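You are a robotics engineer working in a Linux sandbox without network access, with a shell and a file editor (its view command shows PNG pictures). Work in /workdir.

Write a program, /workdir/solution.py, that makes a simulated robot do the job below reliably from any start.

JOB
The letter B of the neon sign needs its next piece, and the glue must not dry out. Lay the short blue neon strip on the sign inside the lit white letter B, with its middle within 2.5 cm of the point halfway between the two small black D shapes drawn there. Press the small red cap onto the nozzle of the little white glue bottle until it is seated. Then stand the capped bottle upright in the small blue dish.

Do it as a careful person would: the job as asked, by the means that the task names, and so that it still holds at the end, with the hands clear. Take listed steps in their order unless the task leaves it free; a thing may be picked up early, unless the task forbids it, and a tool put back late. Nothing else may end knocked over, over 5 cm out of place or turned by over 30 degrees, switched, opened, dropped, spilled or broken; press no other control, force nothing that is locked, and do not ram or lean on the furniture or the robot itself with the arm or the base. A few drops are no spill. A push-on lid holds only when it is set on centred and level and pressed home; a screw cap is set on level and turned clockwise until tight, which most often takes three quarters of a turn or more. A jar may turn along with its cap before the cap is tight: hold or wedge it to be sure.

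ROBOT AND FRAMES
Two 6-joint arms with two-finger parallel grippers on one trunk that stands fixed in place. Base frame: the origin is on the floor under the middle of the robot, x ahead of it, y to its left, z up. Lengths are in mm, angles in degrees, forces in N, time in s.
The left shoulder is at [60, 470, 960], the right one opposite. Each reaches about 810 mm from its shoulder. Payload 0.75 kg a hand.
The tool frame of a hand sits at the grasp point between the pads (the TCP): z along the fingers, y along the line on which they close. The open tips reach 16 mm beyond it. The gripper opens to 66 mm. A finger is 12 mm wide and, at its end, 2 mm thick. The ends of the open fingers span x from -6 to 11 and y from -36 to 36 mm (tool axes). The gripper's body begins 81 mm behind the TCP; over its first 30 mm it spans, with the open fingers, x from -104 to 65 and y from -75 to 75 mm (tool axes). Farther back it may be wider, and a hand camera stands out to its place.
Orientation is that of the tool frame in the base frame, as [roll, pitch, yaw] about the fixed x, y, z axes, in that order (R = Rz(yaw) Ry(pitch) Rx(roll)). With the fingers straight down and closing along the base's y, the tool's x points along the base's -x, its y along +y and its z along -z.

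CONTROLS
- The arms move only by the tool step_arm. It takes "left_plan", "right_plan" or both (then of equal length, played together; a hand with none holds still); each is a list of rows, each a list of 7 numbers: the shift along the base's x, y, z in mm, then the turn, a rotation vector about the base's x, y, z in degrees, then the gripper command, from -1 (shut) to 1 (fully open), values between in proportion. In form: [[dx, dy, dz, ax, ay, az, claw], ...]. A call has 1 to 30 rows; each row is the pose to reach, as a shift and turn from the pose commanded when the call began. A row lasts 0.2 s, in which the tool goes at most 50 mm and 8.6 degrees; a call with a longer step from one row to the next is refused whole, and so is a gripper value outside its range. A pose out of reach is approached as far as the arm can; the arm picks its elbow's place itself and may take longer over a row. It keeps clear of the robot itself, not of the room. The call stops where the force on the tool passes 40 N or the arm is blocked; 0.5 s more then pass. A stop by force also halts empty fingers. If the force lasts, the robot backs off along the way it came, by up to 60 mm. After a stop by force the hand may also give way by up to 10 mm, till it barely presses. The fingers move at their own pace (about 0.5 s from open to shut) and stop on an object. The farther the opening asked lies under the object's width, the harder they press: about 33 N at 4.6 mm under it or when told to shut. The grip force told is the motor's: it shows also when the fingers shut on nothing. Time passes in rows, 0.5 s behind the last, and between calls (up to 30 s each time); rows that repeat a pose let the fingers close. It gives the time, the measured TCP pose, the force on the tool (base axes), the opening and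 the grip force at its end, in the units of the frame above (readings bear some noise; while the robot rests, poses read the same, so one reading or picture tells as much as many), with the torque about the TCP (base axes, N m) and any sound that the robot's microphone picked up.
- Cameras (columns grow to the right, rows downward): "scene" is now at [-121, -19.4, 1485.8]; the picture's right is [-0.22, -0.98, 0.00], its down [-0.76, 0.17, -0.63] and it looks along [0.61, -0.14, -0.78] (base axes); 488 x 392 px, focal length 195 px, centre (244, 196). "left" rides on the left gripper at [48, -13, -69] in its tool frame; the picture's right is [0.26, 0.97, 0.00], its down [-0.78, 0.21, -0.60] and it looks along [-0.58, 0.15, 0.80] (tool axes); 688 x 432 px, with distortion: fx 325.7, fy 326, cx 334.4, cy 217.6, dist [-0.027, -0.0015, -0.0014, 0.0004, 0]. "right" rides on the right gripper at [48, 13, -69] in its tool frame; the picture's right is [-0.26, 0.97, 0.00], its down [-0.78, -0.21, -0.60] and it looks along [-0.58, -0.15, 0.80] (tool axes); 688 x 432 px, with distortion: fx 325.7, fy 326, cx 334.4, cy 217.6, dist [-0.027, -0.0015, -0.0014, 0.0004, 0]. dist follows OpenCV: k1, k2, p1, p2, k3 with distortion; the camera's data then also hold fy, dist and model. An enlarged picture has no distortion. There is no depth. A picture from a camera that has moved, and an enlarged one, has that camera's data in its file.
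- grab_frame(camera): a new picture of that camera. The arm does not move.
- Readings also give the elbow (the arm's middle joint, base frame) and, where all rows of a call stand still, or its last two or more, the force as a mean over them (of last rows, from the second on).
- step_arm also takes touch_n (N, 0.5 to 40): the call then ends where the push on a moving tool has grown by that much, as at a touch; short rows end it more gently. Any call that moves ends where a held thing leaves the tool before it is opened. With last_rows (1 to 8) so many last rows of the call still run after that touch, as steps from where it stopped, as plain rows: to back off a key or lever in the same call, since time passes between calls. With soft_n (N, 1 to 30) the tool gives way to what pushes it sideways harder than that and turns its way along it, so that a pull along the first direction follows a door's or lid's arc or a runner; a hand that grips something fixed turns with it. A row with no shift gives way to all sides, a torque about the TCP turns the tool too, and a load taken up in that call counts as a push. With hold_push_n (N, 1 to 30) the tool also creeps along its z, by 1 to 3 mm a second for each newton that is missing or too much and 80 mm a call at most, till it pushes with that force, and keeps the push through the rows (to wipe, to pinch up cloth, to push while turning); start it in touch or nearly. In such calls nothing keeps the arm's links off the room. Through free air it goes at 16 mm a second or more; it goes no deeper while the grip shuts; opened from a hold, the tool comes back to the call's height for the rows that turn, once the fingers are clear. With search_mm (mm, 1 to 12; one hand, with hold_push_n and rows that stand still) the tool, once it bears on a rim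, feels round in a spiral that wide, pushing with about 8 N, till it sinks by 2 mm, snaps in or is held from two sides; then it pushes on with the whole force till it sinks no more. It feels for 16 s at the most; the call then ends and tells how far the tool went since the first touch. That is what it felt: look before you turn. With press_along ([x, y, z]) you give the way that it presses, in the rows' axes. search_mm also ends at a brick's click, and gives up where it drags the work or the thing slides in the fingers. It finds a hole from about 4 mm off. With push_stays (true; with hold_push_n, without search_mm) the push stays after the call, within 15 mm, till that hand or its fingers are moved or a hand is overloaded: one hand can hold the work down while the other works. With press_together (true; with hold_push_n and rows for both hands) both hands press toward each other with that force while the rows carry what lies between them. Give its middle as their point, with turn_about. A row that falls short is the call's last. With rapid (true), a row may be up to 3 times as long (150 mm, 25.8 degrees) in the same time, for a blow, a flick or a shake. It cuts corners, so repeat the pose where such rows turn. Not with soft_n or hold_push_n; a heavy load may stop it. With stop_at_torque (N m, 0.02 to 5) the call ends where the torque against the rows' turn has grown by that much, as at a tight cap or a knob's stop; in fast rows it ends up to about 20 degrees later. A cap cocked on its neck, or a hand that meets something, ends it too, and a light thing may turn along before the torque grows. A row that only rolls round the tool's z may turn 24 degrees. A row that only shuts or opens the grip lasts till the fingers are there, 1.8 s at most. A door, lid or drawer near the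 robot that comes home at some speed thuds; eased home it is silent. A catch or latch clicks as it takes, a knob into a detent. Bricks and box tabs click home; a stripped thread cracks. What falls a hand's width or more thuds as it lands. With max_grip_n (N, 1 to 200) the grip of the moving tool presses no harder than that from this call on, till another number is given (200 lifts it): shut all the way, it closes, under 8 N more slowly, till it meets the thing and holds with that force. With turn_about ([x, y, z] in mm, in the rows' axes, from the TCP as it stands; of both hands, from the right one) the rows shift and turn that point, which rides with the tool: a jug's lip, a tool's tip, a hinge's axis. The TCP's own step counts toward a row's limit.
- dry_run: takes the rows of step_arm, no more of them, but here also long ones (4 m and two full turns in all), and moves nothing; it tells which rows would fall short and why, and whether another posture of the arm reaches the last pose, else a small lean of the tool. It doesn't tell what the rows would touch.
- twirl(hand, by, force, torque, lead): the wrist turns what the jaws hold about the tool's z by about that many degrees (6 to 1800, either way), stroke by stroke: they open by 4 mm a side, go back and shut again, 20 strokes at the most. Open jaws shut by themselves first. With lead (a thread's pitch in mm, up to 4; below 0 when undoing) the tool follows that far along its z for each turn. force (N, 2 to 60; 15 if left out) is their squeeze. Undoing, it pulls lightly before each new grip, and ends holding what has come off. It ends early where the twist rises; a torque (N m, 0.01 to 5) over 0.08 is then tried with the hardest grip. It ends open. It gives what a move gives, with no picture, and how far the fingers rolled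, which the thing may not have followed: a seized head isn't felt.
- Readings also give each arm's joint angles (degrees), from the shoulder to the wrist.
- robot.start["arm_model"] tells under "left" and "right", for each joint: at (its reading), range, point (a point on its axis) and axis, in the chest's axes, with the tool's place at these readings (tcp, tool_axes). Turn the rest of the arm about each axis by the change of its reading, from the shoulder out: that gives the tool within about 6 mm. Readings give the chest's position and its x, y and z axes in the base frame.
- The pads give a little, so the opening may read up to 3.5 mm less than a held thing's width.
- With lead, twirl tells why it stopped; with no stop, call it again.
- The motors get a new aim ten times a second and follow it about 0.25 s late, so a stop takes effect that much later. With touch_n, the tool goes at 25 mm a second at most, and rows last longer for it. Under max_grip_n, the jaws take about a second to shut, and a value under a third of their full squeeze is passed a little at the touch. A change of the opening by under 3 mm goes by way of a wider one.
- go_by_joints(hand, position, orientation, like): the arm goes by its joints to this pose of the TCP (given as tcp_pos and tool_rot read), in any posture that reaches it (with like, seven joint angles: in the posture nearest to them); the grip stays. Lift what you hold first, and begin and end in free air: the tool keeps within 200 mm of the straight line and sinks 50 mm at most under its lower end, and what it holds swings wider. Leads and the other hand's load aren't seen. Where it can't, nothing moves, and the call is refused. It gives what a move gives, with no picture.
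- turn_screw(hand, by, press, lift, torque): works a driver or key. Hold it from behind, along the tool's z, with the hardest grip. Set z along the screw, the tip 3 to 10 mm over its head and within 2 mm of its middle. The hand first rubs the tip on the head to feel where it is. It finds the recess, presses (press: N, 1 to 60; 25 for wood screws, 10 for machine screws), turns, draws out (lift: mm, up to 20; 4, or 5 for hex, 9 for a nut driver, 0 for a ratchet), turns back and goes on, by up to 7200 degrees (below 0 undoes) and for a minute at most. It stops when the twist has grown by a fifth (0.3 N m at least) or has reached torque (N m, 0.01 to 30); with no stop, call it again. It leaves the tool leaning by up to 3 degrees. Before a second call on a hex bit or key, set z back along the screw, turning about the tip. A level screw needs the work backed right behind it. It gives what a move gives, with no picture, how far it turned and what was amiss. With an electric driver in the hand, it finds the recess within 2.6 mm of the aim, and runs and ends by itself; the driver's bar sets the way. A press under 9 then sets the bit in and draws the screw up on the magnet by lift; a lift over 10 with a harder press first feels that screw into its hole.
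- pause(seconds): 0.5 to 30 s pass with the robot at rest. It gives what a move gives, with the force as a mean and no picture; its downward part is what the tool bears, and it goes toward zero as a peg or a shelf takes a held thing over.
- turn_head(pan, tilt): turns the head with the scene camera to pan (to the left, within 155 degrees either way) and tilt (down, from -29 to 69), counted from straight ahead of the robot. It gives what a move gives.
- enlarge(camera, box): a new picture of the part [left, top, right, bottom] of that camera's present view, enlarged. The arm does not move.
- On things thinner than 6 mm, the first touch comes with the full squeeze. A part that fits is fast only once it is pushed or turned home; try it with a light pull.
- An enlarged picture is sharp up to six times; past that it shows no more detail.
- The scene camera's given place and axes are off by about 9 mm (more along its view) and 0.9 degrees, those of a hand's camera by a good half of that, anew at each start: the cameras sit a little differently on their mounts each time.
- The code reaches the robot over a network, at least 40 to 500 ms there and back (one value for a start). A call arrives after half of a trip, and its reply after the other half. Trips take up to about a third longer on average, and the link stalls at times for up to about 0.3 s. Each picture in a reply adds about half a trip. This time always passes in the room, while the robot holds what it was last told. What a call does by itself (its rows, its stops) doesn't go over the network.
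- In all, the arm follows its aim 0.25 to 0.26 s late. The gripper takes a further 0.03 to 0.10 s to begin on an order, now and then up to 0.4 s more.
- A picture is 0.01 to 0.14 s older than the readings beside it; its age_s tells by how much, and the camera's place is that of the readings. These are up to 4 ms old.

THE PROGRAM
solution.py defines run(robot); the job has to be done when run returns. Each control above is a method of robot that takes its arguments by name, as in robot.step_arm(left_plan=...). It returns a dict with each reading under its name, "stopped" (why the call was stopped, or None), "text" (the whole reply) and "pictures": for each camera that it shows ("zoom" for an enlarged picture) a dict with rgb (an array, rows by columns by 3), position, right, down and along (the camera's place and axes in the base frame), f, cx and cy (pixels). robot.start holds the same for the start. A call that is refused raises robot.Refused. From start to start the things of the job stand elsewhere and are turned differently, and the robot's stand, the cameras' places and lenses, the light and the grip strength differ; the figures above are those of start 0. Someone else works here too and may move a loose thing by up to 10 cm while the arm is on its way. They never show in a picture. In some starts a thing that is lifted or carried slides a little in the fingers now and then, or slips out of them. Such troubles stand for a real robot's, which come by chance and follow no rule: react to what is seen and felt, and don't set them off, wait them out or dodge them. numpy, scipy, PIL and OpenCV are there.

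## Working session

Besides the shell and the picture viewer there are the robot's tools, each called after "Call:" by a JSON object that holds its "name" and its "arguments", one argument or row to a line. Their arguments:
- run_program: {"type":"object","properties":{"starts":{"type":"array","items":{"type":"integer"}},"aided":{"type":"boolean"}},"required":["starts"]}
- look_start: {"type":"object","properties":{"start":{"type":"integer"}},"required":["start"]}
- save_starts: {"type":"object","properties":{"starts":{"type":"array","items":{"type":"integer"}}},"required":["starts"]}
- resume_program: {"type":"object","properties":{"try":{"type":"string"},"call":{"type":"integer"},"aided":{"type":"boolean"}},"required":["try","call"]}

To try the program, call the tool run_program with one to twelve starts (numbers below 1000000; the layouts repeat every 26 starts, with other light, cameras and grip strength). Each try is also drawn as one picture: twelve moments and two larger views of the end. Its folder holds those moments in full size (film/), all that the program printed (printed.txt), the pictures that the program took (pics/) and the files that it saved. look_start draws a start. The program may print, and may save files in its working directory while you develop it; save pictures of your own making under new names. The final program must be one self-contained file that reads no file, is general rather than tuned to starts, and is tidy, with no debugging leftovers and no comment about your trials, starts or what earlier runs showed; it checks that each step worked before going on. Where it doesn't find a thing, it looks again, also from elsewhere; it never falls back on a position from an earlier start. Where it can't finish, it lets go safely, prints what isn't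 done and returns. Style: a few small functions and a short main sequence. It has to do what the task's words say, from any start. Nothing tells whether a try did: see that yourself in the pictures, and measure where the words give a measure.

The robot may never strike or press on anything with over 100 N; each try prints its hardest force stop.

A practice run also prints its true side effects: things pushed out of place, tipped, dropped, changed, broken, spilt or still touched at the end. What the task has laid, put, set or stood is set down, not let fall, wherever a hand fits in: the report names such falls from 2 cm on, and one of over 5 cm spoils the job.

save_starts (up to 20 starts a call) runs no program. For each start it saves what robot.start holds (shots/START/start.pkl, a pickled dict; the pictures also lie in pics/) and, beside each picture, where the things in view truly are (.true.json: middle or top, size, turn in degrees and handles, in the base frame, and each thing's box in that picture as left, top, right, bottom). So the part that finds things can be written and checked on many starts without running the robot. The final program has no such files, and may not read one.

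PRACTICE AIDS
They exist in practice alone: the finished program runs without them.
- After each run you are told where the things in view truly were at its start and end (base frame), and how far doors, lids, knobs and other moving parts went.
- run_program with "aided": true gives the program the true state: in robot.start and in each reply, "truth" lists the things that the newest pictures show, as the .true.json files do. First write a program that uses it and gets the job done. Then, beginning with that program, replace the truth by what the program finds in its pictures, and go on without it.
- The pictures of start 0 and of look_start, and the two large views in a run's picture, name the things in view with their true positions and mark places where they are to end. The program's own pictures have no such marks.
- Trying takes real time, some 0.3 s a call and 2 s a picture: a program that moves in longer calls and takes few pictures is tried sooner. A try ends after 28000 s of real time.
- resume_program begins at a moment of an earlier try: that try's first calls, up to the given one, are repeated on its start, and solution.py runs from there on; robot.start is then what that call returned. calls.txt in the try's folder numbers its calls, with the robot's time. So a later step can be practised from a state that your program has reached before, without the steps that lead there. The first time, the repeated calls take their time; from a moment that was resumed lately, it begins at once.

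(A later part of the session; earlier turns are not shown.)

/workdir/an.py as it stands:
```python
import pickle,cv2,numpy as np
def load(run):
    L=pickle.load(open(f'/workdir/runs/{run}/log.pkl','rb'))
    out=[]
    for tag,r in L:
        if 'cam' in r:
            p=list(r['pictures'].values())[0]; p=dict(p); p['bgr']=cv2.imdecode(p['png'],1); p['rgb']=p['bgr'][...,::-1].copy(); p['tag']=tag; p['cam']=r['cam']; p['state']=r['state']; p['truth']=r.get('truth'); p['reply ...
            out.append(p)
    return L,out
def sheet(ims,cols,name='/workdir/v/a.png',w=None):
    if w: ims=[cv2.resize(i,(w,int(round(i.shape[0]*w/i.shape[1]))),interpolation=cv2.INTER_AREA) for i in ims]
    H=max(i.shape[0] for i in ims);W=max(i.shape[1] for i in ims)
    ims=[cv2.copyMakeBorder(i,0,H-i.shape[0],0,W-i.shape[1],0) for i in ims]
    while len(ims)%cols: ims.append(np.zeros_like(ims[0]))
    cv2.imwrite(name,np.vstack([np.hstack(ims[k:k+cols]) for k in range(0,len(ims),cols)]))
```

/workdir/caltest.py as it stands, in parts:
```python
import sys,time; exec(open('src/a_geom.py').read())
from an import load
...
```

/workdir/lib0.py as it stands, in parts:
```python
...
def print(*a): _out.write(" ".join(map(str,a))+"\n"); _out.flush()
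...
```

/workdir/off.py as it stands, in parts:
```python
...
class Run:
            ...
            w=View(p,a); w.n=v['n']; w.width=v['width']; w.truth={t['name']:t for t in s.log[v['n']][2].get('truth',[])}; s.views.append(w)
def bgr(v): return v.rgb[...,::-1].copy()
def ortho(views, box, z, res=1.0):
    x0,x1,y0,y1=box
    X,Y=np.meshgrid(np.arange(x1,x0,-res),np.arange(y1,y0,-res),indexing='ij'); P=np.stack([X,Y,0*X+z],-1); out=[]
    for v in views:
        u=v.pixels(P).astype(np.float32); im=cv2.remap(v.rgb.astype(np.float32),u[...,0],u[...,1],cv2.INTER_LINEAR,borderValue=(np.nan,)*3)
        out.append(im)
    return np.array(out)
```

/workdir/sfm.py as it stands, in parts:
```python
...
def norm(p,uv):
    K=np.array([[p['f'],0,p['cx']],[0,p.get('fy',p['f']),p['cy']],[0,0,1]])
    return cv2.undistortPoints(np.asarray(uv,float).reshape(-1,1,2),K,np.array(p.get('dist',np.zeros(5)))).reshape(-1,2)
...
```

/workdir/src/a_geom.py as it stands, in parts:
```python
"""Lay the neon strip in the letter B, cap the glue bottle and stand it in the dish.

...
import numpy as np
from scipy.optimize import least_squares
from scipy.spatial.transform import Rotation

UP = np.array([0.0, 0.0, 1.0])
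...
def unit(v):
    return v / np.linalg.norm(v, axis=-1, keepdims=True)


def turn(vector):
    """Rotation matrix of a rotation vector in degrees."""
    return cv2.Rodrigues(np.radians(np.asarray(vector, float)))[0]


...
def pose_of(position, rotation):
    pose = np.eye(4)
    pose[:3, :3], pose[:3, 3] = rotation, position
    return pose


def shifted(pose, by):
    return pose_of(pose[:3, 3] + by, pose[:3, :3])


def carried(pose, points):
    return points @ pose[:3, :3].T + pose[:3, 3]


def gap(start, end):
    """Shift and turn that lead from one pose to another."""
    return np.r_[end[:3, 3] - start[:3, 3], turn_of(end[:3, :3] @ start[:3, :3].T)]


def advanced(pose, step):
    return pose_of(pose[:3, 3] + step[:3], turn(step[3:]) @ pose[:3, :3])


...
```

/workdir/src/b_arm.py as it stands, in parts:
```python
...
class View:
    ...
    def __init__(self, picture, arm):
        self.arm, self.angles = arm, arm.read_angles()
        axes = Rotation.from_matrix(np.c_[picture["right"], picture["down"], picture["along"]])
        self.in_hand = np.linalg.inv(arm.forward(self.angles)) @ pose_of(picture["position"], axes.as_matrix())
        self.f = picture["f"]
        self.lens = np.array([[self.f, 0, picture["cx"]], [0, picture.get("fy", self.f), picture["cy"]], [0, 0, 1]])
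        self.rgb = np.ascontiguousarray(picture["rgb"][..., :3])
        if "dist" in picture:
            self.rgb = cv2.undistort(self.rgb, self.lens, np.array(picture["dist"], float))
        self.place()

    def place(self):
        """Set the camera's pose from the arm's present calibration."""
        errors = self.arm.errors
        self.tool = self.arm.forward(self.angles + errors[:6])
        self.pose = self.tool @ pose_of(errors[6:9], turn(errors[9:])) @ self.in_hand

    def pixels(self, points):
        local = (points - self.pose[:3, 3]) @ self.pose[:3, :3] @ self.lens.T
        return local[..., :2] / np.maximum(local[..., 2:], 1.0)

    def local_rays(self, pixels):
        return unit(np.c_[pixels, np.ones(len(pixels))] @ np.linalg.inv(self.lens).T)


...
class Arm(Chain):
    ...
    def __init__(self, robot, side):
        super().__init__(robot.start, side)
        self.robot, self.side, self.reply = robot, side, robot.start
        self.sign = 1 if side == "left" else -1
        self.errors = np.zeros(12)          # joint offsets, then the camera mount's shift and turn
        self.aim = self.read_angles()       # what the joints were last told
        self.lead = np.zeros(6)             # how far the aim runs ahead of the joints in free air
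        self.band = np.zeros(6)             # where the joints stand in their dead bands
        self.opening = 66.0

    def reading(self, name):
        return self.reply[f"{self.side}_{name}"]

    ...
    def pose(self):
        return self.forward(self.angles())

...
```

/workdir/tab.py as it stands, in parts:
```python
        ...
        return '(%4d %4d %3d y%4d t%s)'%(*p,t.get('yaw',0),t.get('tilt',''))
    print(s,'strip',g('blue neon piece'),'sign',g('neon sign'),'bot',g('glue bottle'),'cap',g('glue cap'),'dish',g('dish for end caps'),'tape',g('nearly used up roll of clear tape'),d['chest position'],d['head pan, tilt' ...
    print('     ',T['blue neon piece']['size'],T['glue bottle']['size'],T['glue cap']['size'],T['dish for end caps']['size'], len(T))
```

View /workdir/v/a.png

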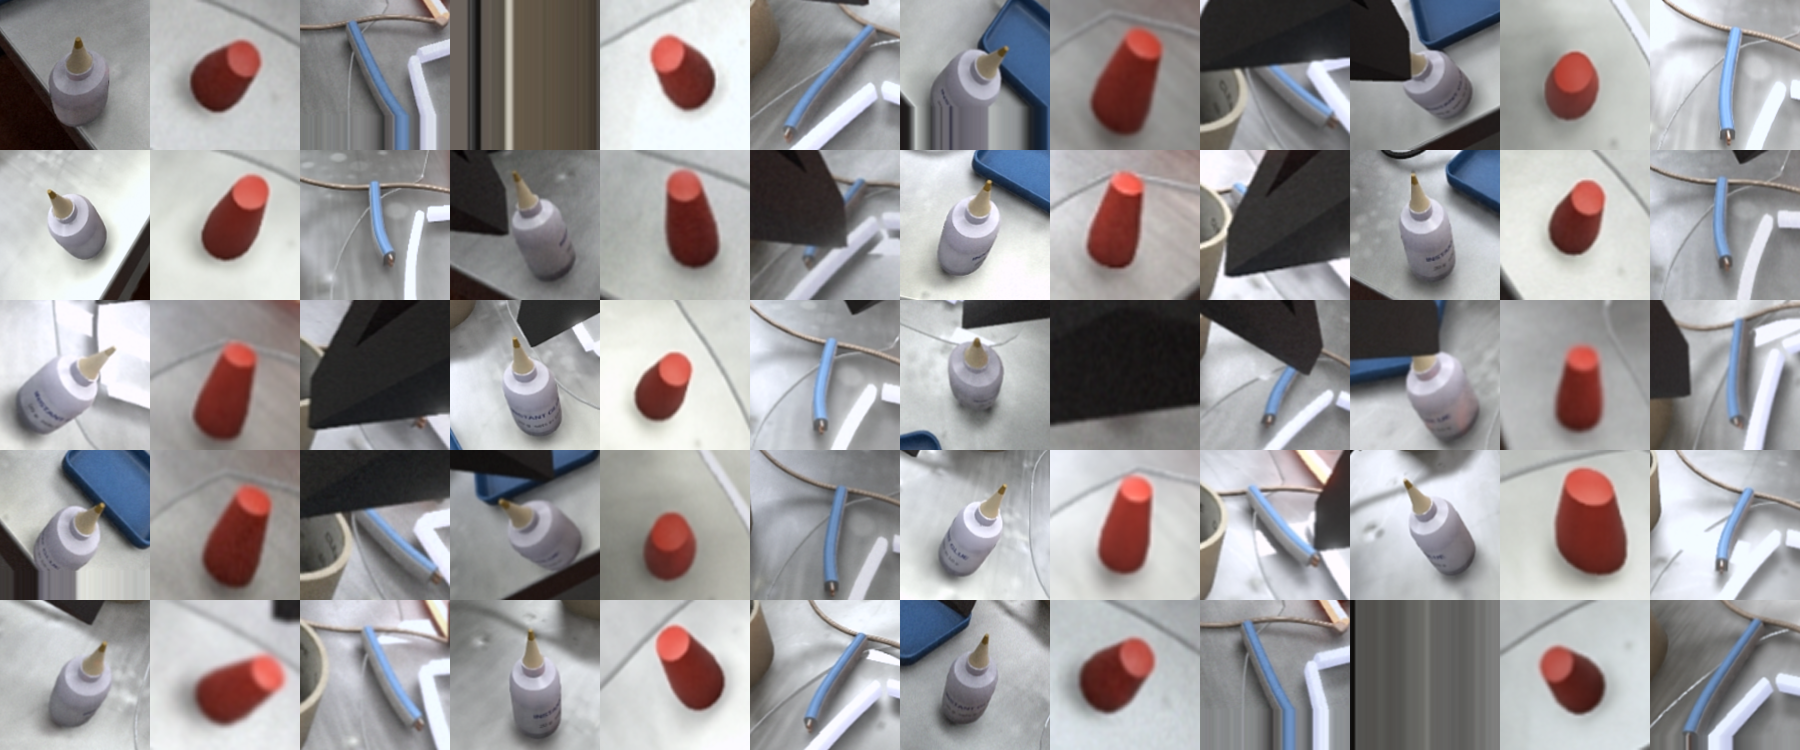

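```bash
cd /workdir; cat > t.py <<'E'
from off import *
import warnings; warnings.simplefilter('ignore')
RUNS=['012_start1','012_start4','012_start8','012_start20','012_start22','012_start21','012_start15','012_start18','006_start0','006_start3']
S={}
for run in RUNS:
    r=Run(run)
    T=r.T; cap=np.array(T['glue cap']['centre']); bot=np.array(T['glue bottle']['centre']); dish=np.array(T['dish for end caps']['top']); strip=np.array(T['blue neon piece']['centre'])
    for side in ('left','right'):
        V=[v for v in r.views[:20] if v.arm.side==side]
        px=np.concatenate([v.rgb[::4,::4].reshape(-1,3) for v in V]).astype(float); m=px.mean(1)
        px=px[(m>70)&(px.max(1)<240)&(np.ptp(px,axis=1)<0.3*m)]; tint=np.median(px/px.mean(1,keepdims=True),0)
        for v in V: v.rgb=(cv2.GaussianBlur(v.rgb.astype(np.float32),(0,0),0.8)/tint).astype(np.float32)
    V=r.views[:20]
    def at(c,z,fn,R=12):
        O=ortho(V,(c[0]-R,c[0]+R,c[1]-R,c[1]+R),z); O[np.nanmax(O,-1)<40]=np.nan; M=np.nanmedian(O,0); s=cv2.GaussianBlur(np.nan_to_num(fn(M)),(0,0),1.5)
        i=np.unravel_index(s.argmax(),s.shape); p=O[:,i[0],i[1]]; return p[~np.isnan(p[:,0])]
    S.setdefault('cap',[]).append(at(cap,862,lambda M:M[...,0]-M[...,1]))
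    S.setdefault('nozzle',[]).append(at(bot,912,lambda M:(M[...,0]-M[...,2])/M.sum(-1)))
    S.setdefault('body',[]).append(at(bot,875,lambda M:(M[...,0]+M[...,2]-2*M[...,1])/M.sum(-1),6))
    S.setdefault('dish',[]).append(at(dish,854,lambda M:-M[...,0]))
    S.setdefault('strip',[]).append(at(strip,863,lambda M:(M[...,2]-M[...,0])/M.sum(-1)))
    S.setdefault('tape',[]).append(at(strip+[-30,98,0],873,lambda M:(M[...,0]-M[...,2])/M.sum(-1),3))
    S.setdefault('floor',[]).append(at(np.array([100,0,0]),600,lambda M:(M[...,0]-M[...,2])/M.sum(-1),3))
    O=ortho(V,(cap[0]-10,cap[0]+60,cap[1]+25,cap[1]+60),850,4).reshape(-1,3); S.setdefault('table',[]).append(O[O.max(1)>50])
    O=ortho(V,(strip[0]-90,strip[0]-40,strip[1]-65,strip[1]-45),854,4).reshape(-1,3); S.setdefault('inB',[]).append(O[O.max(1)>50])
for k,L in S.items():
    p=np.concatenate(L)+8; l=np.log(p)
    print(k,len(p),'R/G',np.percentile(l[:,0]-l[:,1],[10,25,50,75,90]),'B/G',np.percentile(l[:,2]-l[:,1],[10,25,50,75,90]),'max',np.percentile(p.max(1),[10,50,90]).round())
E
python3 t.py
```

```text
cap 100 R/G [0.01 0.53 0.8  0.91 0.94] B/G [-0.17 -0.14 -0.11 -0.07 -0.  ] max [111. 145. 232.]
nozzle 116 R/G [0.04 0.08 0.09 0.11 0.12] B/G [-0.19 -0.19 -0.17 -0.14 -0.04] max [113. 153. 179.]
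body 110 R/G [-0.    0.01  0.02  0.04  0.05] B/G [0.06 0.07 0.08 0.1  0.1 ] max [119. 145. 182.]
dish 113 R/G [-0.43 -0.39 -0.34 -0.31 -0.27] B/G [0.28 0.3  0.32 0.35 0.37] max [127. 164. 202.]
strip 159 R/G [-0.25 -0.23 -0.22 -0.17 -0.12] B/G [0.15 0.21 0.24 0.25 0.26] max [177. 213. 245.]
tape 152 R/G [0.06 0.08 0.09 0.1  0.11] B/G [-0.18 -0.17 -0.16 -0.15 -0.11] max [ 89. 105. 138.]
floor 13 R/G [-0.02 -0.01 -0.01  0.    0.  ] B/G [-0.    0.01  0.03  0.03  0.04] max [51. 64. 81.]
table 19029 R/G [-0.02 -0.01 -0.01 -0.    0.01] B/G [-0.02 -0.01  0.01  0.02  0.03] max [138. 188. 247.]
inB 10367 R/G [-0.02 -0.01 -0.01 -0.    0.  ] B/G [0.01 0.01 0.02 0.04 0.04] max [137. 181. 257.]
```

```bash
cd /workdir; cat > t.py <<'E'
from off import *
r=Run('007_start0'); ims=[]
for v in r.views:
    if v.n in (64,80):
        im=(255*(bgr(v)/255.)**0.5).astype(np.uint8); w=v.width/2
        for s in (-1,1):
            for x,c in ((-6,(255,0,0)),(0,(0,255,0)),(6,(0,0,255)),(11,(0,255,255))):
                for z in (16,10):
                    u=v.pixels(carried(v.tool,np.array([x,s*w,z]))); cv2.circle(im,tuple(int(k) for k in u),3 if z==16 else 2,c,-1)
        ims.append(im)
r=Run('006_start0'); print([(v.n,v.arm.side,v.rgb.shape,round(v.f)) for v in r.views[20:]])
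for v in r.views[-2:]:
    im=(255*(bgr(v)/255.)**0.5).astype(np.uint8)
    o=r.arms['left' if v.arm.side=='right' else 'right']; o.reply=v.arm.reply=[q for _,_,q in r.log[:v.n+1] if 'left_tcp_pos' in q][-1]; P=o.pose(); w=o.reading('width')/2
    for s in (-1,1):
        for x,c in ((-6,(255,0,0)),(0,(0,255,0)),(6,(0,0,255)),(11,(0,255,255))):
            for z in (16,10):
                u=v.pixels(carried(P,np.array([x,s*w,z]))); cv2.circle(im,tuple(int(k) for k in u),3 if z==16 else 2,c,-1)
    ims.append(im)
sheet(ims,2,w=700)
E
python3 t.py
```

```text
[(47, 'right', (432, 688, 3), 326), (48, 'right', (433, 688, 3), 1218), (51, 'right', (432, 688, 3), 326), (52, 'right', (433, 688, 3), 1204), (55, 'right', (432, 688, 3), 326), (56, 'right', (433, 688, 3), 1125), (61, 'left', (432, 688, 3), 326), (62, 'left', (433, 688, 3), 677), (65, 'left', (432, 688, 3), 326), (66, 'left', (433, 688, 3), 677), (69, 'left', (432, 688, 3), 326), (70, 'left', (433, 688, 3), 677), (73, 'left', (432, 688, 3), 326), (74, 'left', (433, 688, 3), 862), (77, 'left', (433, 688, 3), 579), (79, 'left', (433, 688, 3), 579), (81, 'left', (433, 688, 3), 579), (83, 'left', (433, 688, 3), 579), (88, 'right', (433, 688, 3), 579), (90, 'right', (433, 688, 3), 579), (92, 'right', (433, 688, 3), 579), (94, 'right', (433, 688, 3), 579)]
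```

View /workdir/v/a.png

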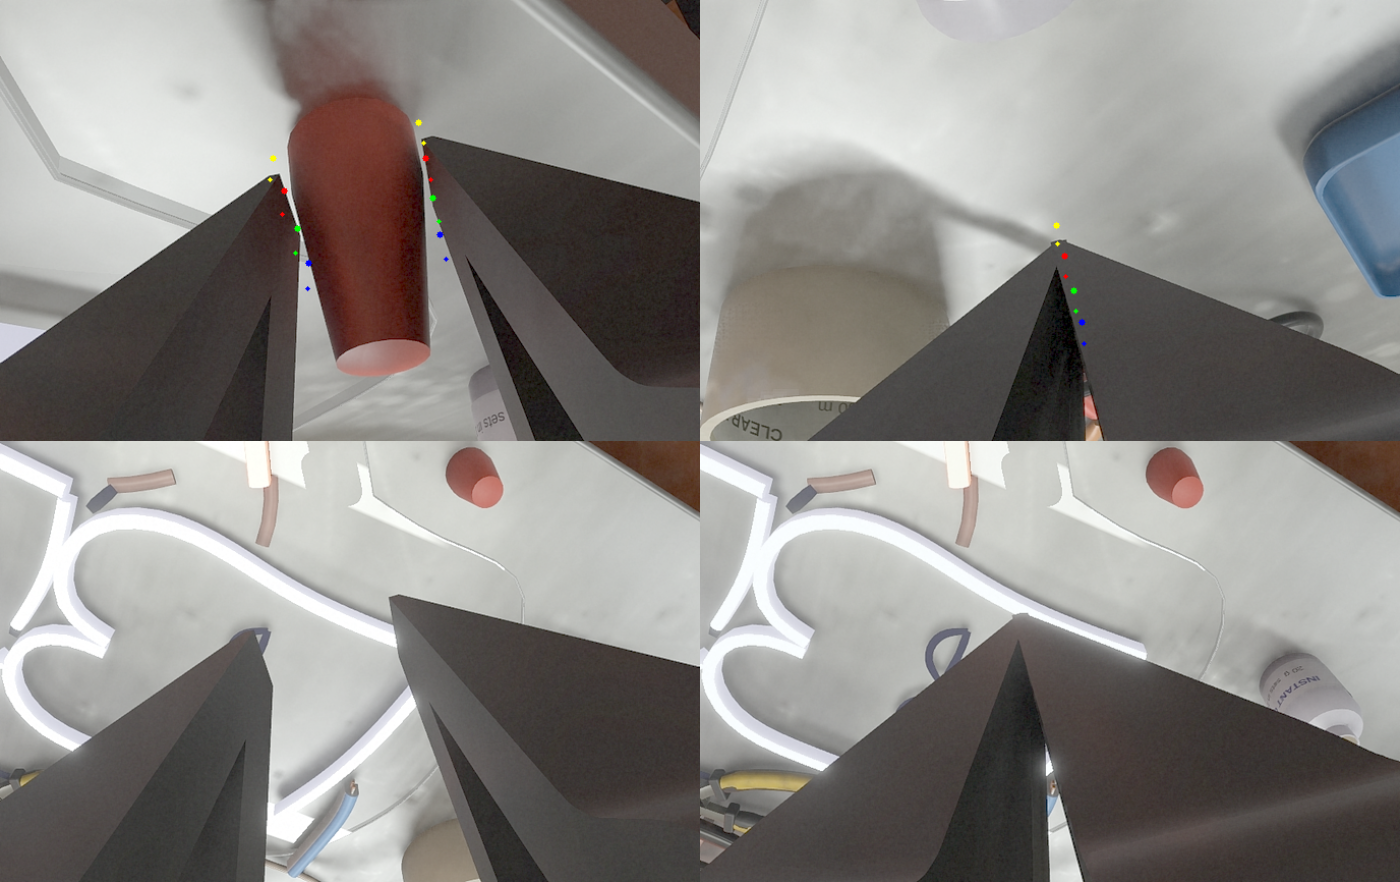

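```bash
cd /workdir; cat > t.py <<'E'
from off import *
RUNS=['012_start1','012_start4','012_start8','012_start20','012_start22','012_start21','012_start15','012_start18','006_start0','006_start3']
ims=[]
for run in RUNS:
    r=Run(run); out=[]
    for side in ('left','right'):
        V=[v for v in r.views[:20] if v.arm.side==side]; v=V[0]
        g=np.percentile([cv2.cvtColor(w.rgb,cv2.COLOR_RGB2GRAY) for w in V],70,axis=0).astype(np.float32)
        C=np.linalg.inv(v.tool)@v.pose
        for s in (-1,1):
            u=v.pixels(carried(v.tool,np.array([8,s*34,16.])))
            p=cv2.resize(cv2.getRectSubPix(g,(60,60),tuple(map(float,u))),None,fx=4,fy=4,interpolation=cv2.INTER_CUBIC)
            lo,hi=np.percentile(p,[8,80]); m=p<(lo+hi)/2
            n,l,st,_=cv2.connectedComponentsWithStats(m.astype(np.uint8)); m=l==1+st[1:,4].argmax()
            yy,xx=np.nonzero(m); px=u+(np.c_[xx,yy]-119.5)/4
            d=v.local_rays(px)@C[:3,:3].T; P=C[:3,3]+d*((16-C[2,3])/d[:,2:])
            k=(P[:,0]-0.6*s*P[:,1]).argmax(); out+=[P[k,0],P[k,1]]
            im=cv2.cvtColor(p.clip(0,255).astype(np.uint8),cv2.COLOR_GRAY2BGR); cv2.circle(im,(int(xx[k]),int(yy[k])),3,(0,0,255),-1); ims.append(im)
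    print(run,np.round(out,1))
sheet(ims[:16],8,w=160)
E
python3 t.py
```

```text
012_start1 [  7.8 -33.2   7.9  32.2   7.1 -32.6   7.6  33.2]
012_start4 [ 10.4 -33.3  10.4  32.2   9.7 -32.7  10.2  32.8]
012_start8 [  8.4 -33.5   8.5  31.8   8.2 -33.3   8.5  32.5]
012_start20 [  9.2 -33.5   8.9  32.1   8.1 -33.4   8.7  32.5]
012_start22 [  7.7 -33.6   6.9  32.9   9.  -32.7   9.4  32.3]
012_start21 [  9.5 -33.5   9.3  31.7   7.5 -34.1   7.5  32.6]
012_start15 [  8.  -34.    8.3  31.4   7.4 -33.5   7.8  32.8]
012_start18 [  8.7 -34.3   8.9  31.9   9.6 -33.1   9.8  32.2]
006_start0 [  6.5 -33.7   6.4  33.5   8.8 -32.4   8.7  33.3]
006_start3 [  9.1 -32.6   9.4  32.8   7.4 -32.4   7.7  33.9]
```

```bash
cd /workdir; cat > t.py <<'E'
from off import *
import warnings; warnings.simplefilter('ignore')
ims=[]
for run in ['012_start1','012_start21','006_start3']:
    r=Run(run); c=np.array(r.T['blue neon piece']['centre'])
    V=[v for v in r.views[:20] if v.arm.side=='right']
    for z in (864,856):
        O=ortho(V,(c[0]-55,c[0]+55,c[1]-30,c[1]+30),z,0.2); O[np.nanmax(O,-1)<60]=np.nan
        im=np.nan_to_num(np.nanmedian(O,0)).astype(np.uint8)[...,::-1].copy()
        for k in range(25,550,50): cv2.line(im,(0,k),(12,k),(0,0,255))
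        for k in range(0,300,50): cv2.line(im,(k,0),(k,12),(0,0,255))
        ims.append(im)
r=Run('006_start0')
a=np.hstack(ims); b=np.hstack([cv2.resize(bgr(v),(600,377)) for v in r.views if v.n in (56,74,70)])
cv2.imwrite('v/a.png',np.vstack([a,b]))
E
python3 t.py
```

```text
(no output)
```

View /workdir/v/a.png

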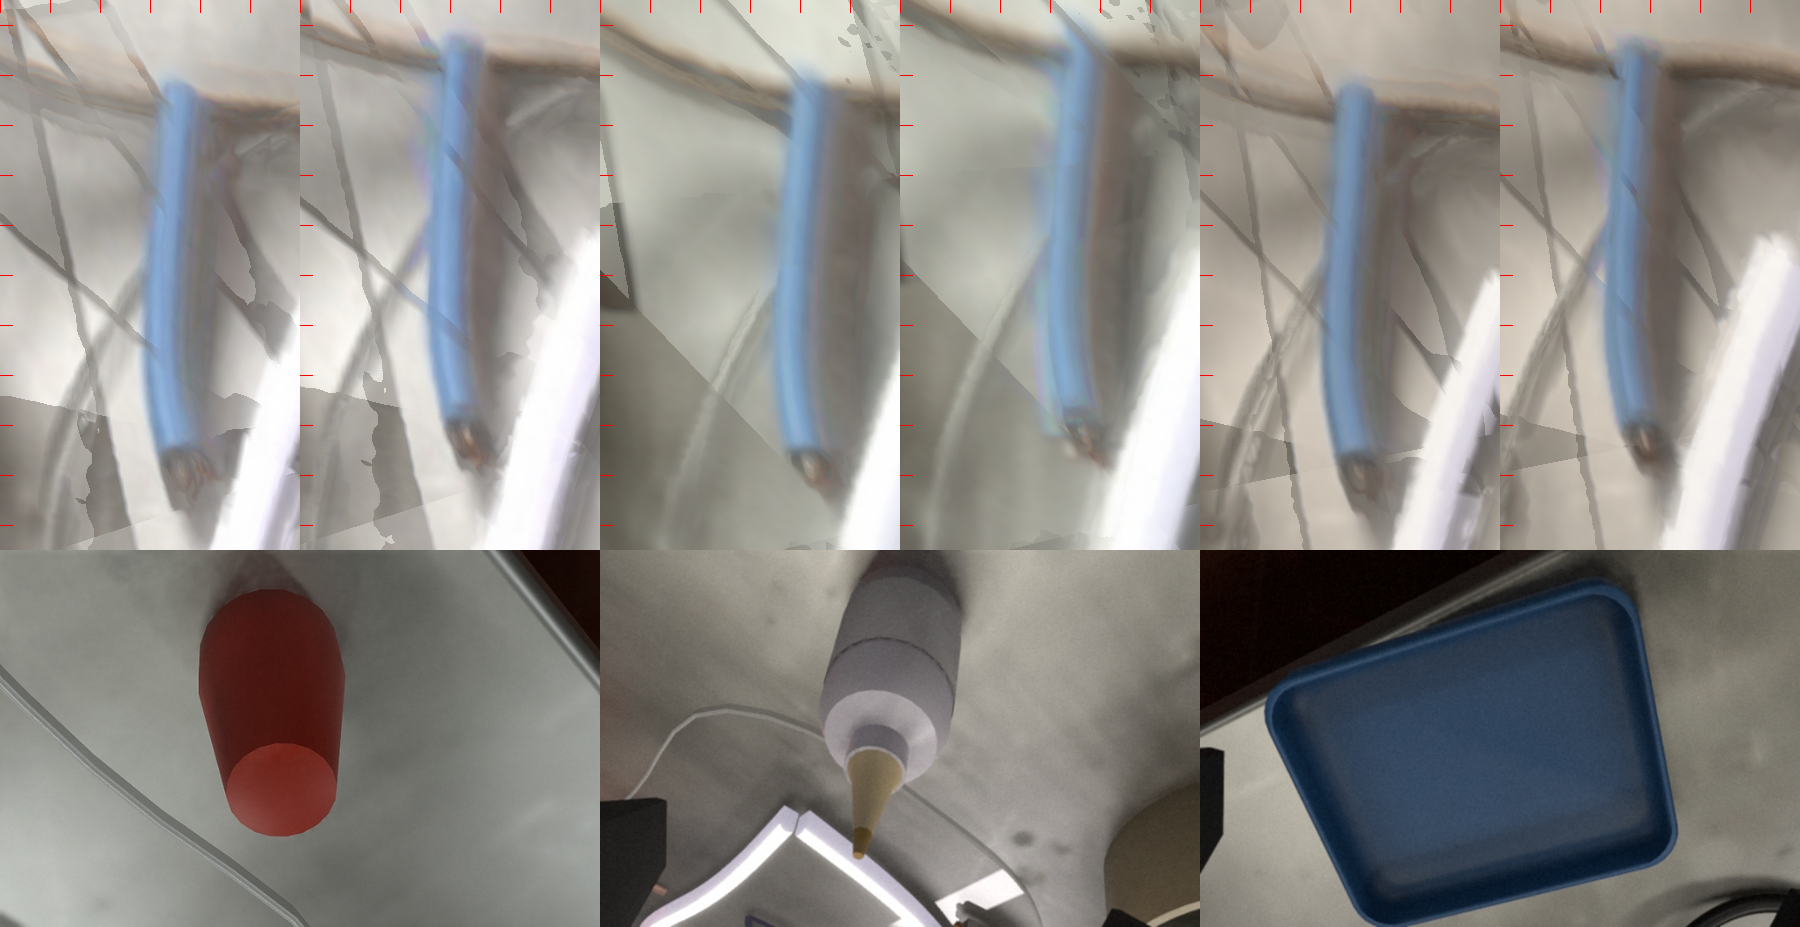

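```bash
cd /workdir; python3 - <<'E'
s=open('src/a_geom.py').read()
s=s.replace("from scipy.optimize import least_squares\n","from scipy.optimize import least_squares, minimize\n")
open('src/a_geom.py','w').write(s)
E
cat > src/d_see.py <<'E'


# ---------------------------------------------------------------- finding things

BENCH = 850.0
AREA = np.array([[240.0, -400.0], [760.0, 480.0]])      # the part of the bench that is searched
CELL = 1.5

# A colour is a set of half planes (a, b, c) in which a log(R/G) + b log(B/G) + c > 0.
RED = ((10, 0, -2.8), (0, 15, 4.2))
TAN = ((20, -20, -2.6), (-20, -20, 1.2))
LAVENDER = ((40, 40, -1.8), (0, -20, 4.5), (30, 0, 1.8))
PALE_BLUE = ((-12, 12, -2.6), (-20, 0, -1.4))
DEEP_BLUE = ((-10, 10, -3.2), (-20, 0, -2.0))


def tint_of(views):
    """The colour cast of a camera, from the grey parts of its pictures."""
    pixels = np.vstack([view.rgb[::4, ::4].reshape(-1, 3) for view in views]).astype(np.float32)
    level = pixels.mean(1)
    grey = (level > 70) & (pixels.max(1) < 240) & (np.ptp(pixels, axis=1) < 0.3 * level)
    return np.median(pixels[grey] / level[grey, None], axis=0)


def evidence(view, colour):
    """Per pixel, from -1 to 1, whether it has the colour; black ones (the fingers) tell nothing."""
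    if colour not in view.maps:
        rgb = cv2.GaussianBlur(view.rgb / view.arm.tint, (0, 0), min(1.6, view.f / 450))
        logs, level = np.log(rgb + 8), rgb.max(2)
        reddish, bluish = logs[..., 0] - logs[..., 1], logs[..., 2] - logs[..., 1]
        score = np.clip(np.min([a * reddish + b * bluish + c for a, b, c in colour], axis=0), -1, 1)
        view.maps[colour] = score * np.clip(np.where(score > 0, (level - 20) / 15, (level - 50) / 30), 0, 1)
    return view.maps[colour]


def from_above(views, pictures, height):
    """One-channel pictures laid on a level plane over the bench, zero where they do not show it."""
    x, y = np.meshgrid(*(np.arange(low, high, CELL) for low, high in AREA.T))
    plane = np.dstack([x, y, np.full_like(x, BENCH + height)])
    return np.array([cv2.remap(picture, view.pixels(plane).astype(np.float32), None, cv2.INTER_LINEAR)
                     for view, picture in zip(views, pictures)])


def patches(mask, lengths, widths):
    """Poses on the bench, x along their length, of the patches of a top view that have the given size."""
    for outline in cv2.findContours(np.uint8(mask), cv2.RETR_LIST, cv2.CHAIN_APPROX_NONE)[0]:
        middle, sides, angle = cv2.minAreaRect(outline)
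        width, length = np.sort(sides) * CELL + CELL
        if (cv2.contourArea(outline, oriented=True) <= 0
                and lengths[0] <= length <= lengths[1] and widths[0] <= width <= widths[1]):
            yield pose_of([*(AREA[0] + CELL * np.array(middle)), BENCH], turn([0, 0, angle + 90 * (sides[0] < sides[1])]))


def cover(view, points, colour):
    """Sum of the evidence inside the outline of some points, and that outline's area."""
    outline = cv2.convexHull(np.clip(view.pixels(points), -2000, 3000).astype(np.float32))
    left, top, width, height = cv2.boundingRect(outline)
    corner = np.maximum([left, top], 0)
    window = evidence(view, colour)[corner[1]:max(top + height + 1, 0), corner[0]:max(left + width + 1, 0)]
    area = cv2.contourArea(outline) + 1
    if not window.size:
        return 0.0, area
    inside = cv2.fillConvexPoly(np.zeros(window.shape, np.uint8), np.int32(16 * (outline - corner)), 1, shift=4)
    return (cv2.mean(window, inside)[0] - 0.1) * cv2.countNonZero(inside), area


def lathe(*rings):
    angles = np.linspace(0, 2 * np.pi, 20, endpoint=False)
    return np.array([[radius * np.cos(angle), radius * np.sin(angle), z] for radius, z in rings for angle in angles])


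def on_its_side(middle, radius, tilt):
    """The two ways in which a round thing lies along x; `middle` is a height on its axis."""
    rotations = [turn([0, 0, yaw]) @ turn([0, tilt, 0]) for yaw in (0, 180)]
    return [pose_of(radius * UP - middle * rotation[:, 2], rotation) for rotation in rotations]


class Thing:
    """A rigid thing made of convex, coloured parts; its origin is the middle of its base."""

    def __init__(self, name, parts, level, lengths, widths, rests, radius, height):
        self.name, self.parts, self.rests, self.radius, self.height = name, parts, rests, radius, height
        self.level, self.lengths, self.widths = level, lengths, widths      # its patch in a top view
        self.pose = None

    def middle(self):
        return carried(self.pose, UP * self.height / 2)

    def stands(self):
        return self.pose[2, 2] > 0.8

    def covers(self, views, pose):
        return np.array([[cover(view, carried(pose, points), colour) for points, colour in self.parts]
                         for view in views])

    def likeness(self, views, pose):
        """From -1 to 1 for each view: how well it shows the thing at a pose."""
        sums, areas = self.covers(views, pose).T
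        return (sums / areas).mean(0)

    def fit(self, views, pose, freedoms=np.eye(6)[[0, 1, 2, 5]], within=0.1):
        """The pose near the given one at which the thing's outlines best cover its colours."""
        areas = self.covers(views, pose)[..., 1]

        def cost(steps):
            return -np.mean(self.covers(views, advanced(pose, steps @ freedoms))[..., 0] / areas) + 1e-5 * steps @ steps

        steps = np.zeros(len(freedoms))
        for size in (5, 1.5) if within < 0.5 else (5,):
            simplex = steps + size * np.eye(len(steps) + 1, len(steps), -1)
            steps = minimize(cost, steps, method="Nelder-Mead",
                             options=dict(initial_simplex=simplex, xatol=within, fatol=1, maxfev=250)).x
        return advanced(pose, steps @ freedoms)

    def find(self, views):
        """Look for the thing all over the bench; tell whether it was found."""
        seen = from_above(views, [evidence(view, self.parts[0][1]) for view in views], self.level)
        mask = seen.sum(0) > 0.1 * np.abs(seen).sum(0) + 0.5
        size = max(1, int(0.7 * self.widths[0] / CELL)) | 1
        mask = cv2.morphologyEx(np.uint8(mask), cv2.MORPH_OPEN, cv2.getStructuringElement(cv2.MORPH_ELLIPSE, (size, size)))
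        best, found = 0.3, False
        for patch in patches(mask, self.lengths, self.widths):
            column, row = np.int32((patch[:2, 3] - AREA[0]) / CELL)
            clear = np.abs(seen[:, row - 6:row + 7, column - 6:column + 7]).mean((1, 2)) > 0.5
            near = sorted(itertools.compress(views, clear), key=lambda view: np.linalg.norm(gap(view.pose, patch)[:3]))[:6]
            for rest in self.rests if len(near) > 1 else ():
                pose = self.fit(near, patch @ rest, within=0.7)
                likeness = np.percentile(self.likeness(near, pose), 60)
                DEBUG(self.name, patch[:2, 3], pose[:3, 3], pose[2, 2], likeness, len(near))
                if likeness > best:
                    best, found, self.pose = likeness, True, pose
        return found


def find_letter(views):
    """The pose halfway between the two D shapes, x along their row, or None."""
    greys = [view.rgb.mean(2, dtype=np.float32) for view in views]
    seen = np.ma.masked_less(from_above(views, greys, 4), 48)
    grey = np.ma.median(seen, axis=0).filled(0)
    ground = cv2.morphologyEx(grey, cv2.MORPH_CLOSE, np.ones((7, 7)))
    lit = from_above(views, [view.rgb.min(2).astype(np.float32) for view in views], 12)
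    lit = np.ma.median(np.ma.masked_less(lit, 48), axis=0).filled(0) > 215
    rays = np.array([np.outer(np.arange(25, 115) / CELL, turn([0, 0, angle])[:2, 0]) for angle in range(0, 360, 10)])
    best, letter = 0.6, None
    for darkness in (0.85, 0.75, 0.65):
        for first, second in itertools.combinations(patches(grey < darkness * ground, (20, 38), (9, 22)), 2):
            row, middle = second[:3, 3] - first[:3, 3], (first[:3, 3] + second[:3, 3]) / 2
            if 28 < np.linalg.norm(row) < 52 and min(abs(unit(row) @ shape[:3, 0]) for shape in (first, second)) > 0.85:
                around = np.float32((middle[:2] - AREA[0]) / CELL + rays)
                enclosed = cv2.remap(np.uint8(lit), around, None, cv2.INTER_NEAREST).max(1).mean()
                DEBUG('D', darkness, middle, np.linalg.norm(row), enclosed)
                if enclosed > best:
                    best, letter = enclosed, pose_of(middle + 4 * UP, turn(UP * bearing(row)))
    return letter


def bearing(direction):
    return np.degrees(np.arctan2(direction[1], direction[0]))


SEATED = 50.5                                           # height of the seated cap's rim on the bottle
CAP_SHAPE = lathe((8.6, 0), (8.6, 8), (5.5, 32.6))
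BODY_SHAPE = lathe((15.5, 0), (15.5, 39), (13, 44.5))
NOZZLE_SHAPE = lathe((6.0, 55.7), (1.1, 80))


def things():
    upright, turned = np.eye(4), pose_of([0, 0, 0], turn([0, 0, 180]))
    section = [(-3.1, 6.5), (-3.1, 9), (-1.6, 11), (1.6, 11), (3.1, 9), (3.1, 6.5)]
    bow = [[[x, y + 1 - 3.3 * (x / 37) ** 2, z] for y, z in section] for x in (-37, -12, 12, 37)]
    corners = np.array(list(itertools.product((-31, 31), (-21, 21), (0,))))
    strip = Thing("neon strip", [(np.vstack(bow[i:i + 2]), PALE_BLUE) for i in range(3)], 12, (45, 100), (3, 20),
                  [shifted(upright, 4 * UP), shifted(turned, 4 * UP)], 40, 11)
    cap = Thing("cap", [(CAP_SHAPE, RED)], 8, (12, 55), (10, 35), [upright, *on_its_side(16, 7.5, 98)], 10, 33)
    bottle = Thing("glue bottle", [(BODY_SHAPE, LAVENDER), (NOZZLE_SHAPE, TAN)], 18, (20, 90), (18, 60),
                   [upright, *on_its_side(25, 15.5, 90)], 16, 83)
    dish = Thing("dish", [(np.vstack([corner + lathe((7, 0), (10, 16)) for corner in corners]), DEEP_BLUE)],
                 10, (60, 115), (40, 90), [upright], 45, 16)
    tape = Thing("tape roll", [(lathe((41, 0), (41, 46)), TAN)], 10, (50, 150), (40, 110), [upright], 42, 46)
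    return strip, cap, bottle, dish, tape
E
python3 - <<'E'
s=open('/workdir/src/b_arm.py').read()
s=s.replace("        self.place()\n\n    def place","        self.maps = {}\n        self.place()\n\n    def place")
s=s.replace("        self.opening = 66.0\n","        self.opening = 66.0\n        self.tint = np.ones(3, np.float32)\n")
open('/workdir/src/b_arm.py','w').write(s)
s=open('/workdir/off.py').read()
s=s.replace("def bgr(v)","        for a in s.arms.values():\n            V=[v for v in s.views[:20] if v.arm is a]\n            if V: a.tint=tint_of(V)\nVERB=[0]\ndef DEBUG(*a):\n    if VERB[0]: print('   ',*[np.round(x,2) if isinstance(x,(float,np.floating)) else x for x in a])\nRUNS=['012_start1','012_start4','012_start8','012_start20','012_start22','012_start21','012_start15','012_start18','006_start0','006_start3']\ndef bgr(v)")
open('/workdir/off.py','w').write(s)
E
cat > t.py <<'E'
from off import *
VERB[0]=len(sys.argv)>1
NAMES=['blue neon piece','glue cap','glue bottle','dish for end caps','nearly used up roll of clear tape']
for run in (sys.argv[1:] or RUNS):
    r=Run(run); V=r.views[:20]; out=run; t0=time.time()
    for th,n in zip(things(),NAMES):
        c=np.array(r.T[n].get('centre') or r.T[n]['top'])
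        if th.find(V): out+=f" | {th.name[:4]} {np.r_[th.pose[:2,3]-c[:2],th.pose[2,3]].round(1)} {'' if th.stands() else 'LYING'} {np.sort(th.likeness(V,th.pose))[-3]:.2f}"
        else: out+=f' | {th.name} NONE'
    L=find_letter(V); g=np.array(r.T['blue neon piece']['centre'])[:2]+[-65,-83]
    print(out,'B',None if L is None else ((L[:2,3]-g).round(1),round(bearing(L[:3,0]))),round(time.time()-t0))
E
python3 t.py
```

```text
012_start1 | neon [  2.9  -1.3 852.6]  0.88 | cap [  2.7  -1.8 846.7]  0.75 | glue [ 245.6 -146.9  854.6] LYING 0.53 | dish [ -1.9  -3.4 848.3]  0.90 | tape [  3.7  -1.  843.2]  0.43 B (array([ 2. , -6.1]), 179) 5
012_start4 | neon [  1.   -2.1 854.7]  0.87 | cap [ -94.5 -226.2  871.8] LYING 0.66 | glue [ 231.6 -211.9  860.9] LYING 0.56 | dish [ -4.1  -0.7 856. ]  0.84 | tape [-83.3 484.4 861.8]  0.10 B (array([-0.8, -7.2]), -2) 4
012_start8 | neon [  8.6  -2.6 853.6]  0.83 | cap [-131.9 -286.4  855. ] LYING 0.78 | glue [  5.9  -2.3 848.4]  0.63 | dish [  5.4  -6.9 849.5]  0.69 | tape [  9.7  -2.  843.5]  0.42 B (array([ 5.9, -8.1]), 179) 5
012_start20 | neon [  4.7   3.2 858.3]  0.88 | cap [-116.5 -214.3  860.8] LYING 0.23 | glue [ 324.9 -302.6  866.8] LYING 0.69 | dish [ -3.9   1.  857.5]  0.92 | tape roll NONE B (array([ 8.1, -5.3]), 179) 6
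012_start22 | neon [  0.2   1.  851.8]  0.84 | cap [ 332.1 -224.5  864.1] LYING 0.99 | glue [ -2.7   0.  847.2]  0.60 | dish [ -8.1   0.5 854.7]  0.86 | tape roll NONE B (array([-4.2, -2.9]), -2) 5
012_start21 | neon [  2.5  -8.  854.5]  0.86 | cap [  0.1  -5.4 849.5]  0.65 | glue [  1.8  -5.2 848. ]  0.61 | dish [  3.2  -4.9 848.3]  0.64 | tape [  5.   -6.7 843.4]  0.49 B (array([  0.5, -12.6]), 179) 6
012_start15 | neon [ -0.9  -5.7 852.4]  0.84 | cap [ -3.7  -3.7 847.6]  0.76 | glue [ -0.9  -3.3 846.1]  0.61 | dish [ -8.2  -6.  854.8]  0.88 | tape roll NONE B (array([-7.9, -8.6]), -179) 6
012_start18 | neon [  4.9  -4.6 853.5]  0.87 | cap [-109.9 -281.1  870.1] LYING 0.04 | glue [  5.7  -3.9 846.4]  0.59 | dish [ -1.8  -2.8 854.5]  0.91 | tape roll NONE B (array([ 1.8, -9.2]), 180) 5
006_start0 | neon [  1.3  -8.3 857. ]  0.84 | cap [ -0.2  -5.5 849.5]  0.75 | glue [  0.6  -7.1 852.1]  0.70 | dish [  2.9  -8.9 852.4]  0.92 | tape roll NONE B (array([  0.8, -12.8]), -2) 5
006_start3 | neon [  3.3   2.6 852.9]  0.89 | cap [  1.1   1.8 847.5]  0.69 | glue [  1.4   2.  847.3]  0.53 | dish [ -3.6  -0.2 848.9]  0.88 | tape [  2.5   3.3 843.2]  0.52 B (array([ 1.2, -3.1]), 179) 4<string>:435: RuntimeWarning: Mean of empty slice.
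numpy/_core/_methods.py:136: RuntimeWarning: invalid value encountered in divide
  ret = um.true_divide(
```

```bash
cd /workdir; cat > t.py <<'E'
from off import *
for run in RUNS[:6]:
    r=Run(run); V=r.views[:20]; strip,cap,bottle,dish,tape=things(); dish.find(V); P0=dish.pose
    W=[v for v,l in zip(V,dish.likeness(V,P0)) if l>0.6]
    def mk(p):
        c=np.array(list(itertools.product((-p[0],p[0]),(-p[1],p[1]),(0,))))
        return carried(advanced(P0,np.r_[p[4],p[5],849-P0[2,3],0,0,p[6]]),np.vstack([k+lathe((p[2],0),(10,p[3])) for k in c]))
    p0=np.array([31,21,7,16,0,0,0.]); A=[cover(v,mk(p0),DEEP_BLUE)[1] for v in W]
    f=lambda p:-np.mean([cover(v,mk(p),DEEP_BLUE)[0]/a for v,a in zip(W,A)])
    for k in range(3): o=minimize(f,p0,method='Nelder-Mead',options=dict(initial_simplex=p0+3*np.eye(8,7,-1),xatol=.1)); p0=o.x
    print(run,len(W),o.x,round(o.fun,2),(P0[:2,3]+o.x[4:6]-r.T['dish for end caps']['top'][:2]).round(1))
E
python3 t.py 2>/dev/null
```

```text
012_start1 5 [35.12 24.83  8.08 11.71  4.4   2.04 -1.05] -0.93 [ 2.5 -1.4]
012_start4 15 [34.84 24.87  6.5  14.44  3.69 -0.61  0.99] -0.94 [-0.4 -1.3]
012_start8 3 [34.06 26.5   5.42 12.13  1.44  3.11 -2.78] -0.86 [ 6.9 -3.8]
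012_start20 12 [35.01 25.09  4.87 16.34  6.    0.67  1.79] -0.96 [2.1 1.7]
012_start22 16 [34.84 24.72  7.88 13.15  4.44  0.25 -0.  ] -0.93 [-3.7  0.8]
012_start21 4 [34.5  24.87  7.26 12.66 -0.41 -0.55  3.23] -0.88 [ 2.8 -5.4]
```

```bash
cd /workdir; python3 - <<'E'
s=open('/workdir/src/d_see.py').read()
s=s.replace("(-31, 31), (-21, 21)","(-35, 35), (-25, 25)").replace("lathe((7, 0), (10, 16))","lathe((7, 0), (10, 13.5))").replace("[upright], 45, 16)","[upright], 50, 14)")
old=s[s.index("    def likeness"):s.index("    def fit")]
new='''    def likeness(self, views, pose):
        """From -1 to 1 for each view: how well its worst part stands out there from what lies around it."""
        contrasts = []
        for points, colour in self.parts:
            wider = points + 3 * unit((points - points.mean(0)) / np.ptp(points, axis=0) ** 2)
            inner, outer = (np.array([cover(view, carried(pose, shape), colour) for view in views]).T
                            for shape in (points, wider))
            inside, around = inner[0] / inner[1], (outer[0] - inner[0]) / (outer[1] - inner[1] + 1)
            contrasts.append(np.minimum(inside, (inside - around) / 2 + 0.2))
        return np.min(contrasts, axis=0)

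'''
s=s.replace(old,new)
s=s.replace("likeness = np.percentile(self.likeness(near, pose), 60)","likeness = np.percentile(self.likeness(near, pose), 60) - 0.02 * abs(pose[2, 3] - BENCH - rest[2, 3])")
s=s.replace("best, found = 0.3, False","best, found = 0.1, False")
s=s.replace("clear = np.abs(seen[:, row - 6:row + 7, column - 6:column + 7]).mean((1, 2)) > 0.5","clear = np.abs(seen[:, max(row - 6, 0):row + 7, max(column - 6, 0):column + 7]).mean((1, 2)) > 0.4")
open('/workdir/src/d_see.py','w').write(s)
E
cat > t.py <<'E'
from off import *
import off
NAMES=['blue neon piece','glue cap','glue bottle','dish for end caps','nearly used up roll of clear tape']
for run in (sys.argv[1:] or RUNS):
    r=Run(run); V=r.views[:20]; out=run; t0=time.time()
    for th,n in zip(things(),NAMES):
        c=np.array(r.T[n].get('centre') or r.T[n]['top']); C=[]
        off.DEBUG=lambda *a:C.append(a)
        ok=th.find(V); good=max([k[4] for k in C if np.linalg.norm(k[2][:2]-c[:2])<15 and k[3]>.8],default=-1); bad=max([k[4] for k in C if not(np.linalg.norm(k[2][:2]-c[:2])<15 and k[3]>.8)],default=-1)
        out+=f" | {th.name[:4]} {len(C)} {good:.2f}/{bad:.2f} "
        if ok: out+=f"{np.r_[th.pose[:2,3]-c[:2],th.pose[2,3]].round().astype(int)}"
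    print(out,round(time.time()-t0))
E
python3 t.py
```

```text
012_start1 | neon 2 0.58/-1.00 [  3  -1 853] | cap 9 0.68/0.28 [  3  -2 847] | glue 9 -1.00/-0.15  | dish 1 0.80/-1.00 [  2  -1 847] | tape 1 0.19/-1.00 [  4  -1 843] 4
012_start4 | neon 2 0.47/-1.00 [  2  -2 855] | cap 15 0.75/0.38 [ -1  -1 849] | glue 18 0.42/0.13 [  0  -1 850] | dish 1 0.70/-1.00 [  0  -1 850] | tape 2 0.05/0.14 [-83 484 862] 4
012_start8 | neon 2 0.68/-1.00 [  9  -3 854] | cap 12 0.71/0.39 [  6  -2 848] | glue 9 0.36/-0.42 [  6  -2 848] | dish 1 0.69/-1.00 [  7  -2 848] | tape 1 0.24/-1.00 [ 10  -2 843] 4
012_start20 | neon 2 0.58/-1.00 [  5   3 858] | cap 6 0.71/0.38 [  4   2 850] | glue 18 0.45/0.30 [  1   2 851] | dish 1 0.85/-1.00 [  2   2 852] | tape 1 0.12/-1.00 [  5   3 848] 4
012_start22 | neon 2 0.59/-1.00 [  0   1 852] | cap 12 0.70/0.61 [ -3   0 847] | glue 6 0.49/-0.62 [ -3   0 848] | dish 1 0.71/-1.00 [ -3   1 847] | tape 1 0.03/-1.00  4
012_start21 | neon 2 0.54/-1.00 [  3  -8 854] | cap 9 0.64/0.19 [  0  -5 849] | glue 21 0.43/-0.16 [  2  -5 848] | dish 1 0.56/-1.00 [  3  -5 849] | tape 1 0.25/-1.00 [  5  -7 844] 5
012_start15 | neon 2 0.57/-1.00 [ -1  -6 852] | cap 15 0.71/0.24 [ -4  -4 848] | glue 12 0.46/-0.14 [ -1  -3 846] | dish 1 0.79/-1.00 [ -2  -5 847] | tape 2 0.09/0.00  4
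012_start18 | neon 2 0.55/-1.00 [  5  -5 853] | cap 21 0.72/0.38 [  1  -5 848] | glue 12 0.43/-0.14 [  6  -4 846] | dish 1 0.88/-1.00 [  2  -3 851] | tape 1 -0.01/-1.00  4
006_start0 | neon 2 0.64/-1.00 [  1  -8 857] | cap 9 0.71/0.24 [  0  -6 849] | glue 21 0.49/-0.19 [  1  -7 852] | dish 1 0.80/-1.00 [  3  -6 851] | tape 1 0.02/-1.00  4
006_start3 | neon 2 0.69/-1.00 [  3   3 853] | cap 3 0.65/0.04 [  1   2 848] | glue 27 0.39/-0.10 [  1   2 847] | dish 1 0.76/-1.00 [  1   2 847] | tape 1 0.24/-1.00 [  2   3 843] 4
```

```bash
cd /workdir; cat > t.py <<'E'
from off import *
ims=[]
for run in ['012_start1','012_start8','012_start20']:
    r=Run(run); V=r.views[:20]
    row=[]
    for col,lev in ((LAVENDER,18),(TAN,10)):
        seen=from_above(V,[evidence(v,col) for v in V],lev)
        m=(seen.sum(0)-0.1*np.abs(seen).sum(0)-0.5)
        row.append(np.clip(128+40*m,0,255).astype(np.uint8).T[::-1,::-1])
    ims+= [cv2.cvtColor(np.vstack(row),cv2.COLOR_GRAY2BGR)]
sheet(ims,3,w=520)
E
python3 t.py
```

```text
(no output)
```

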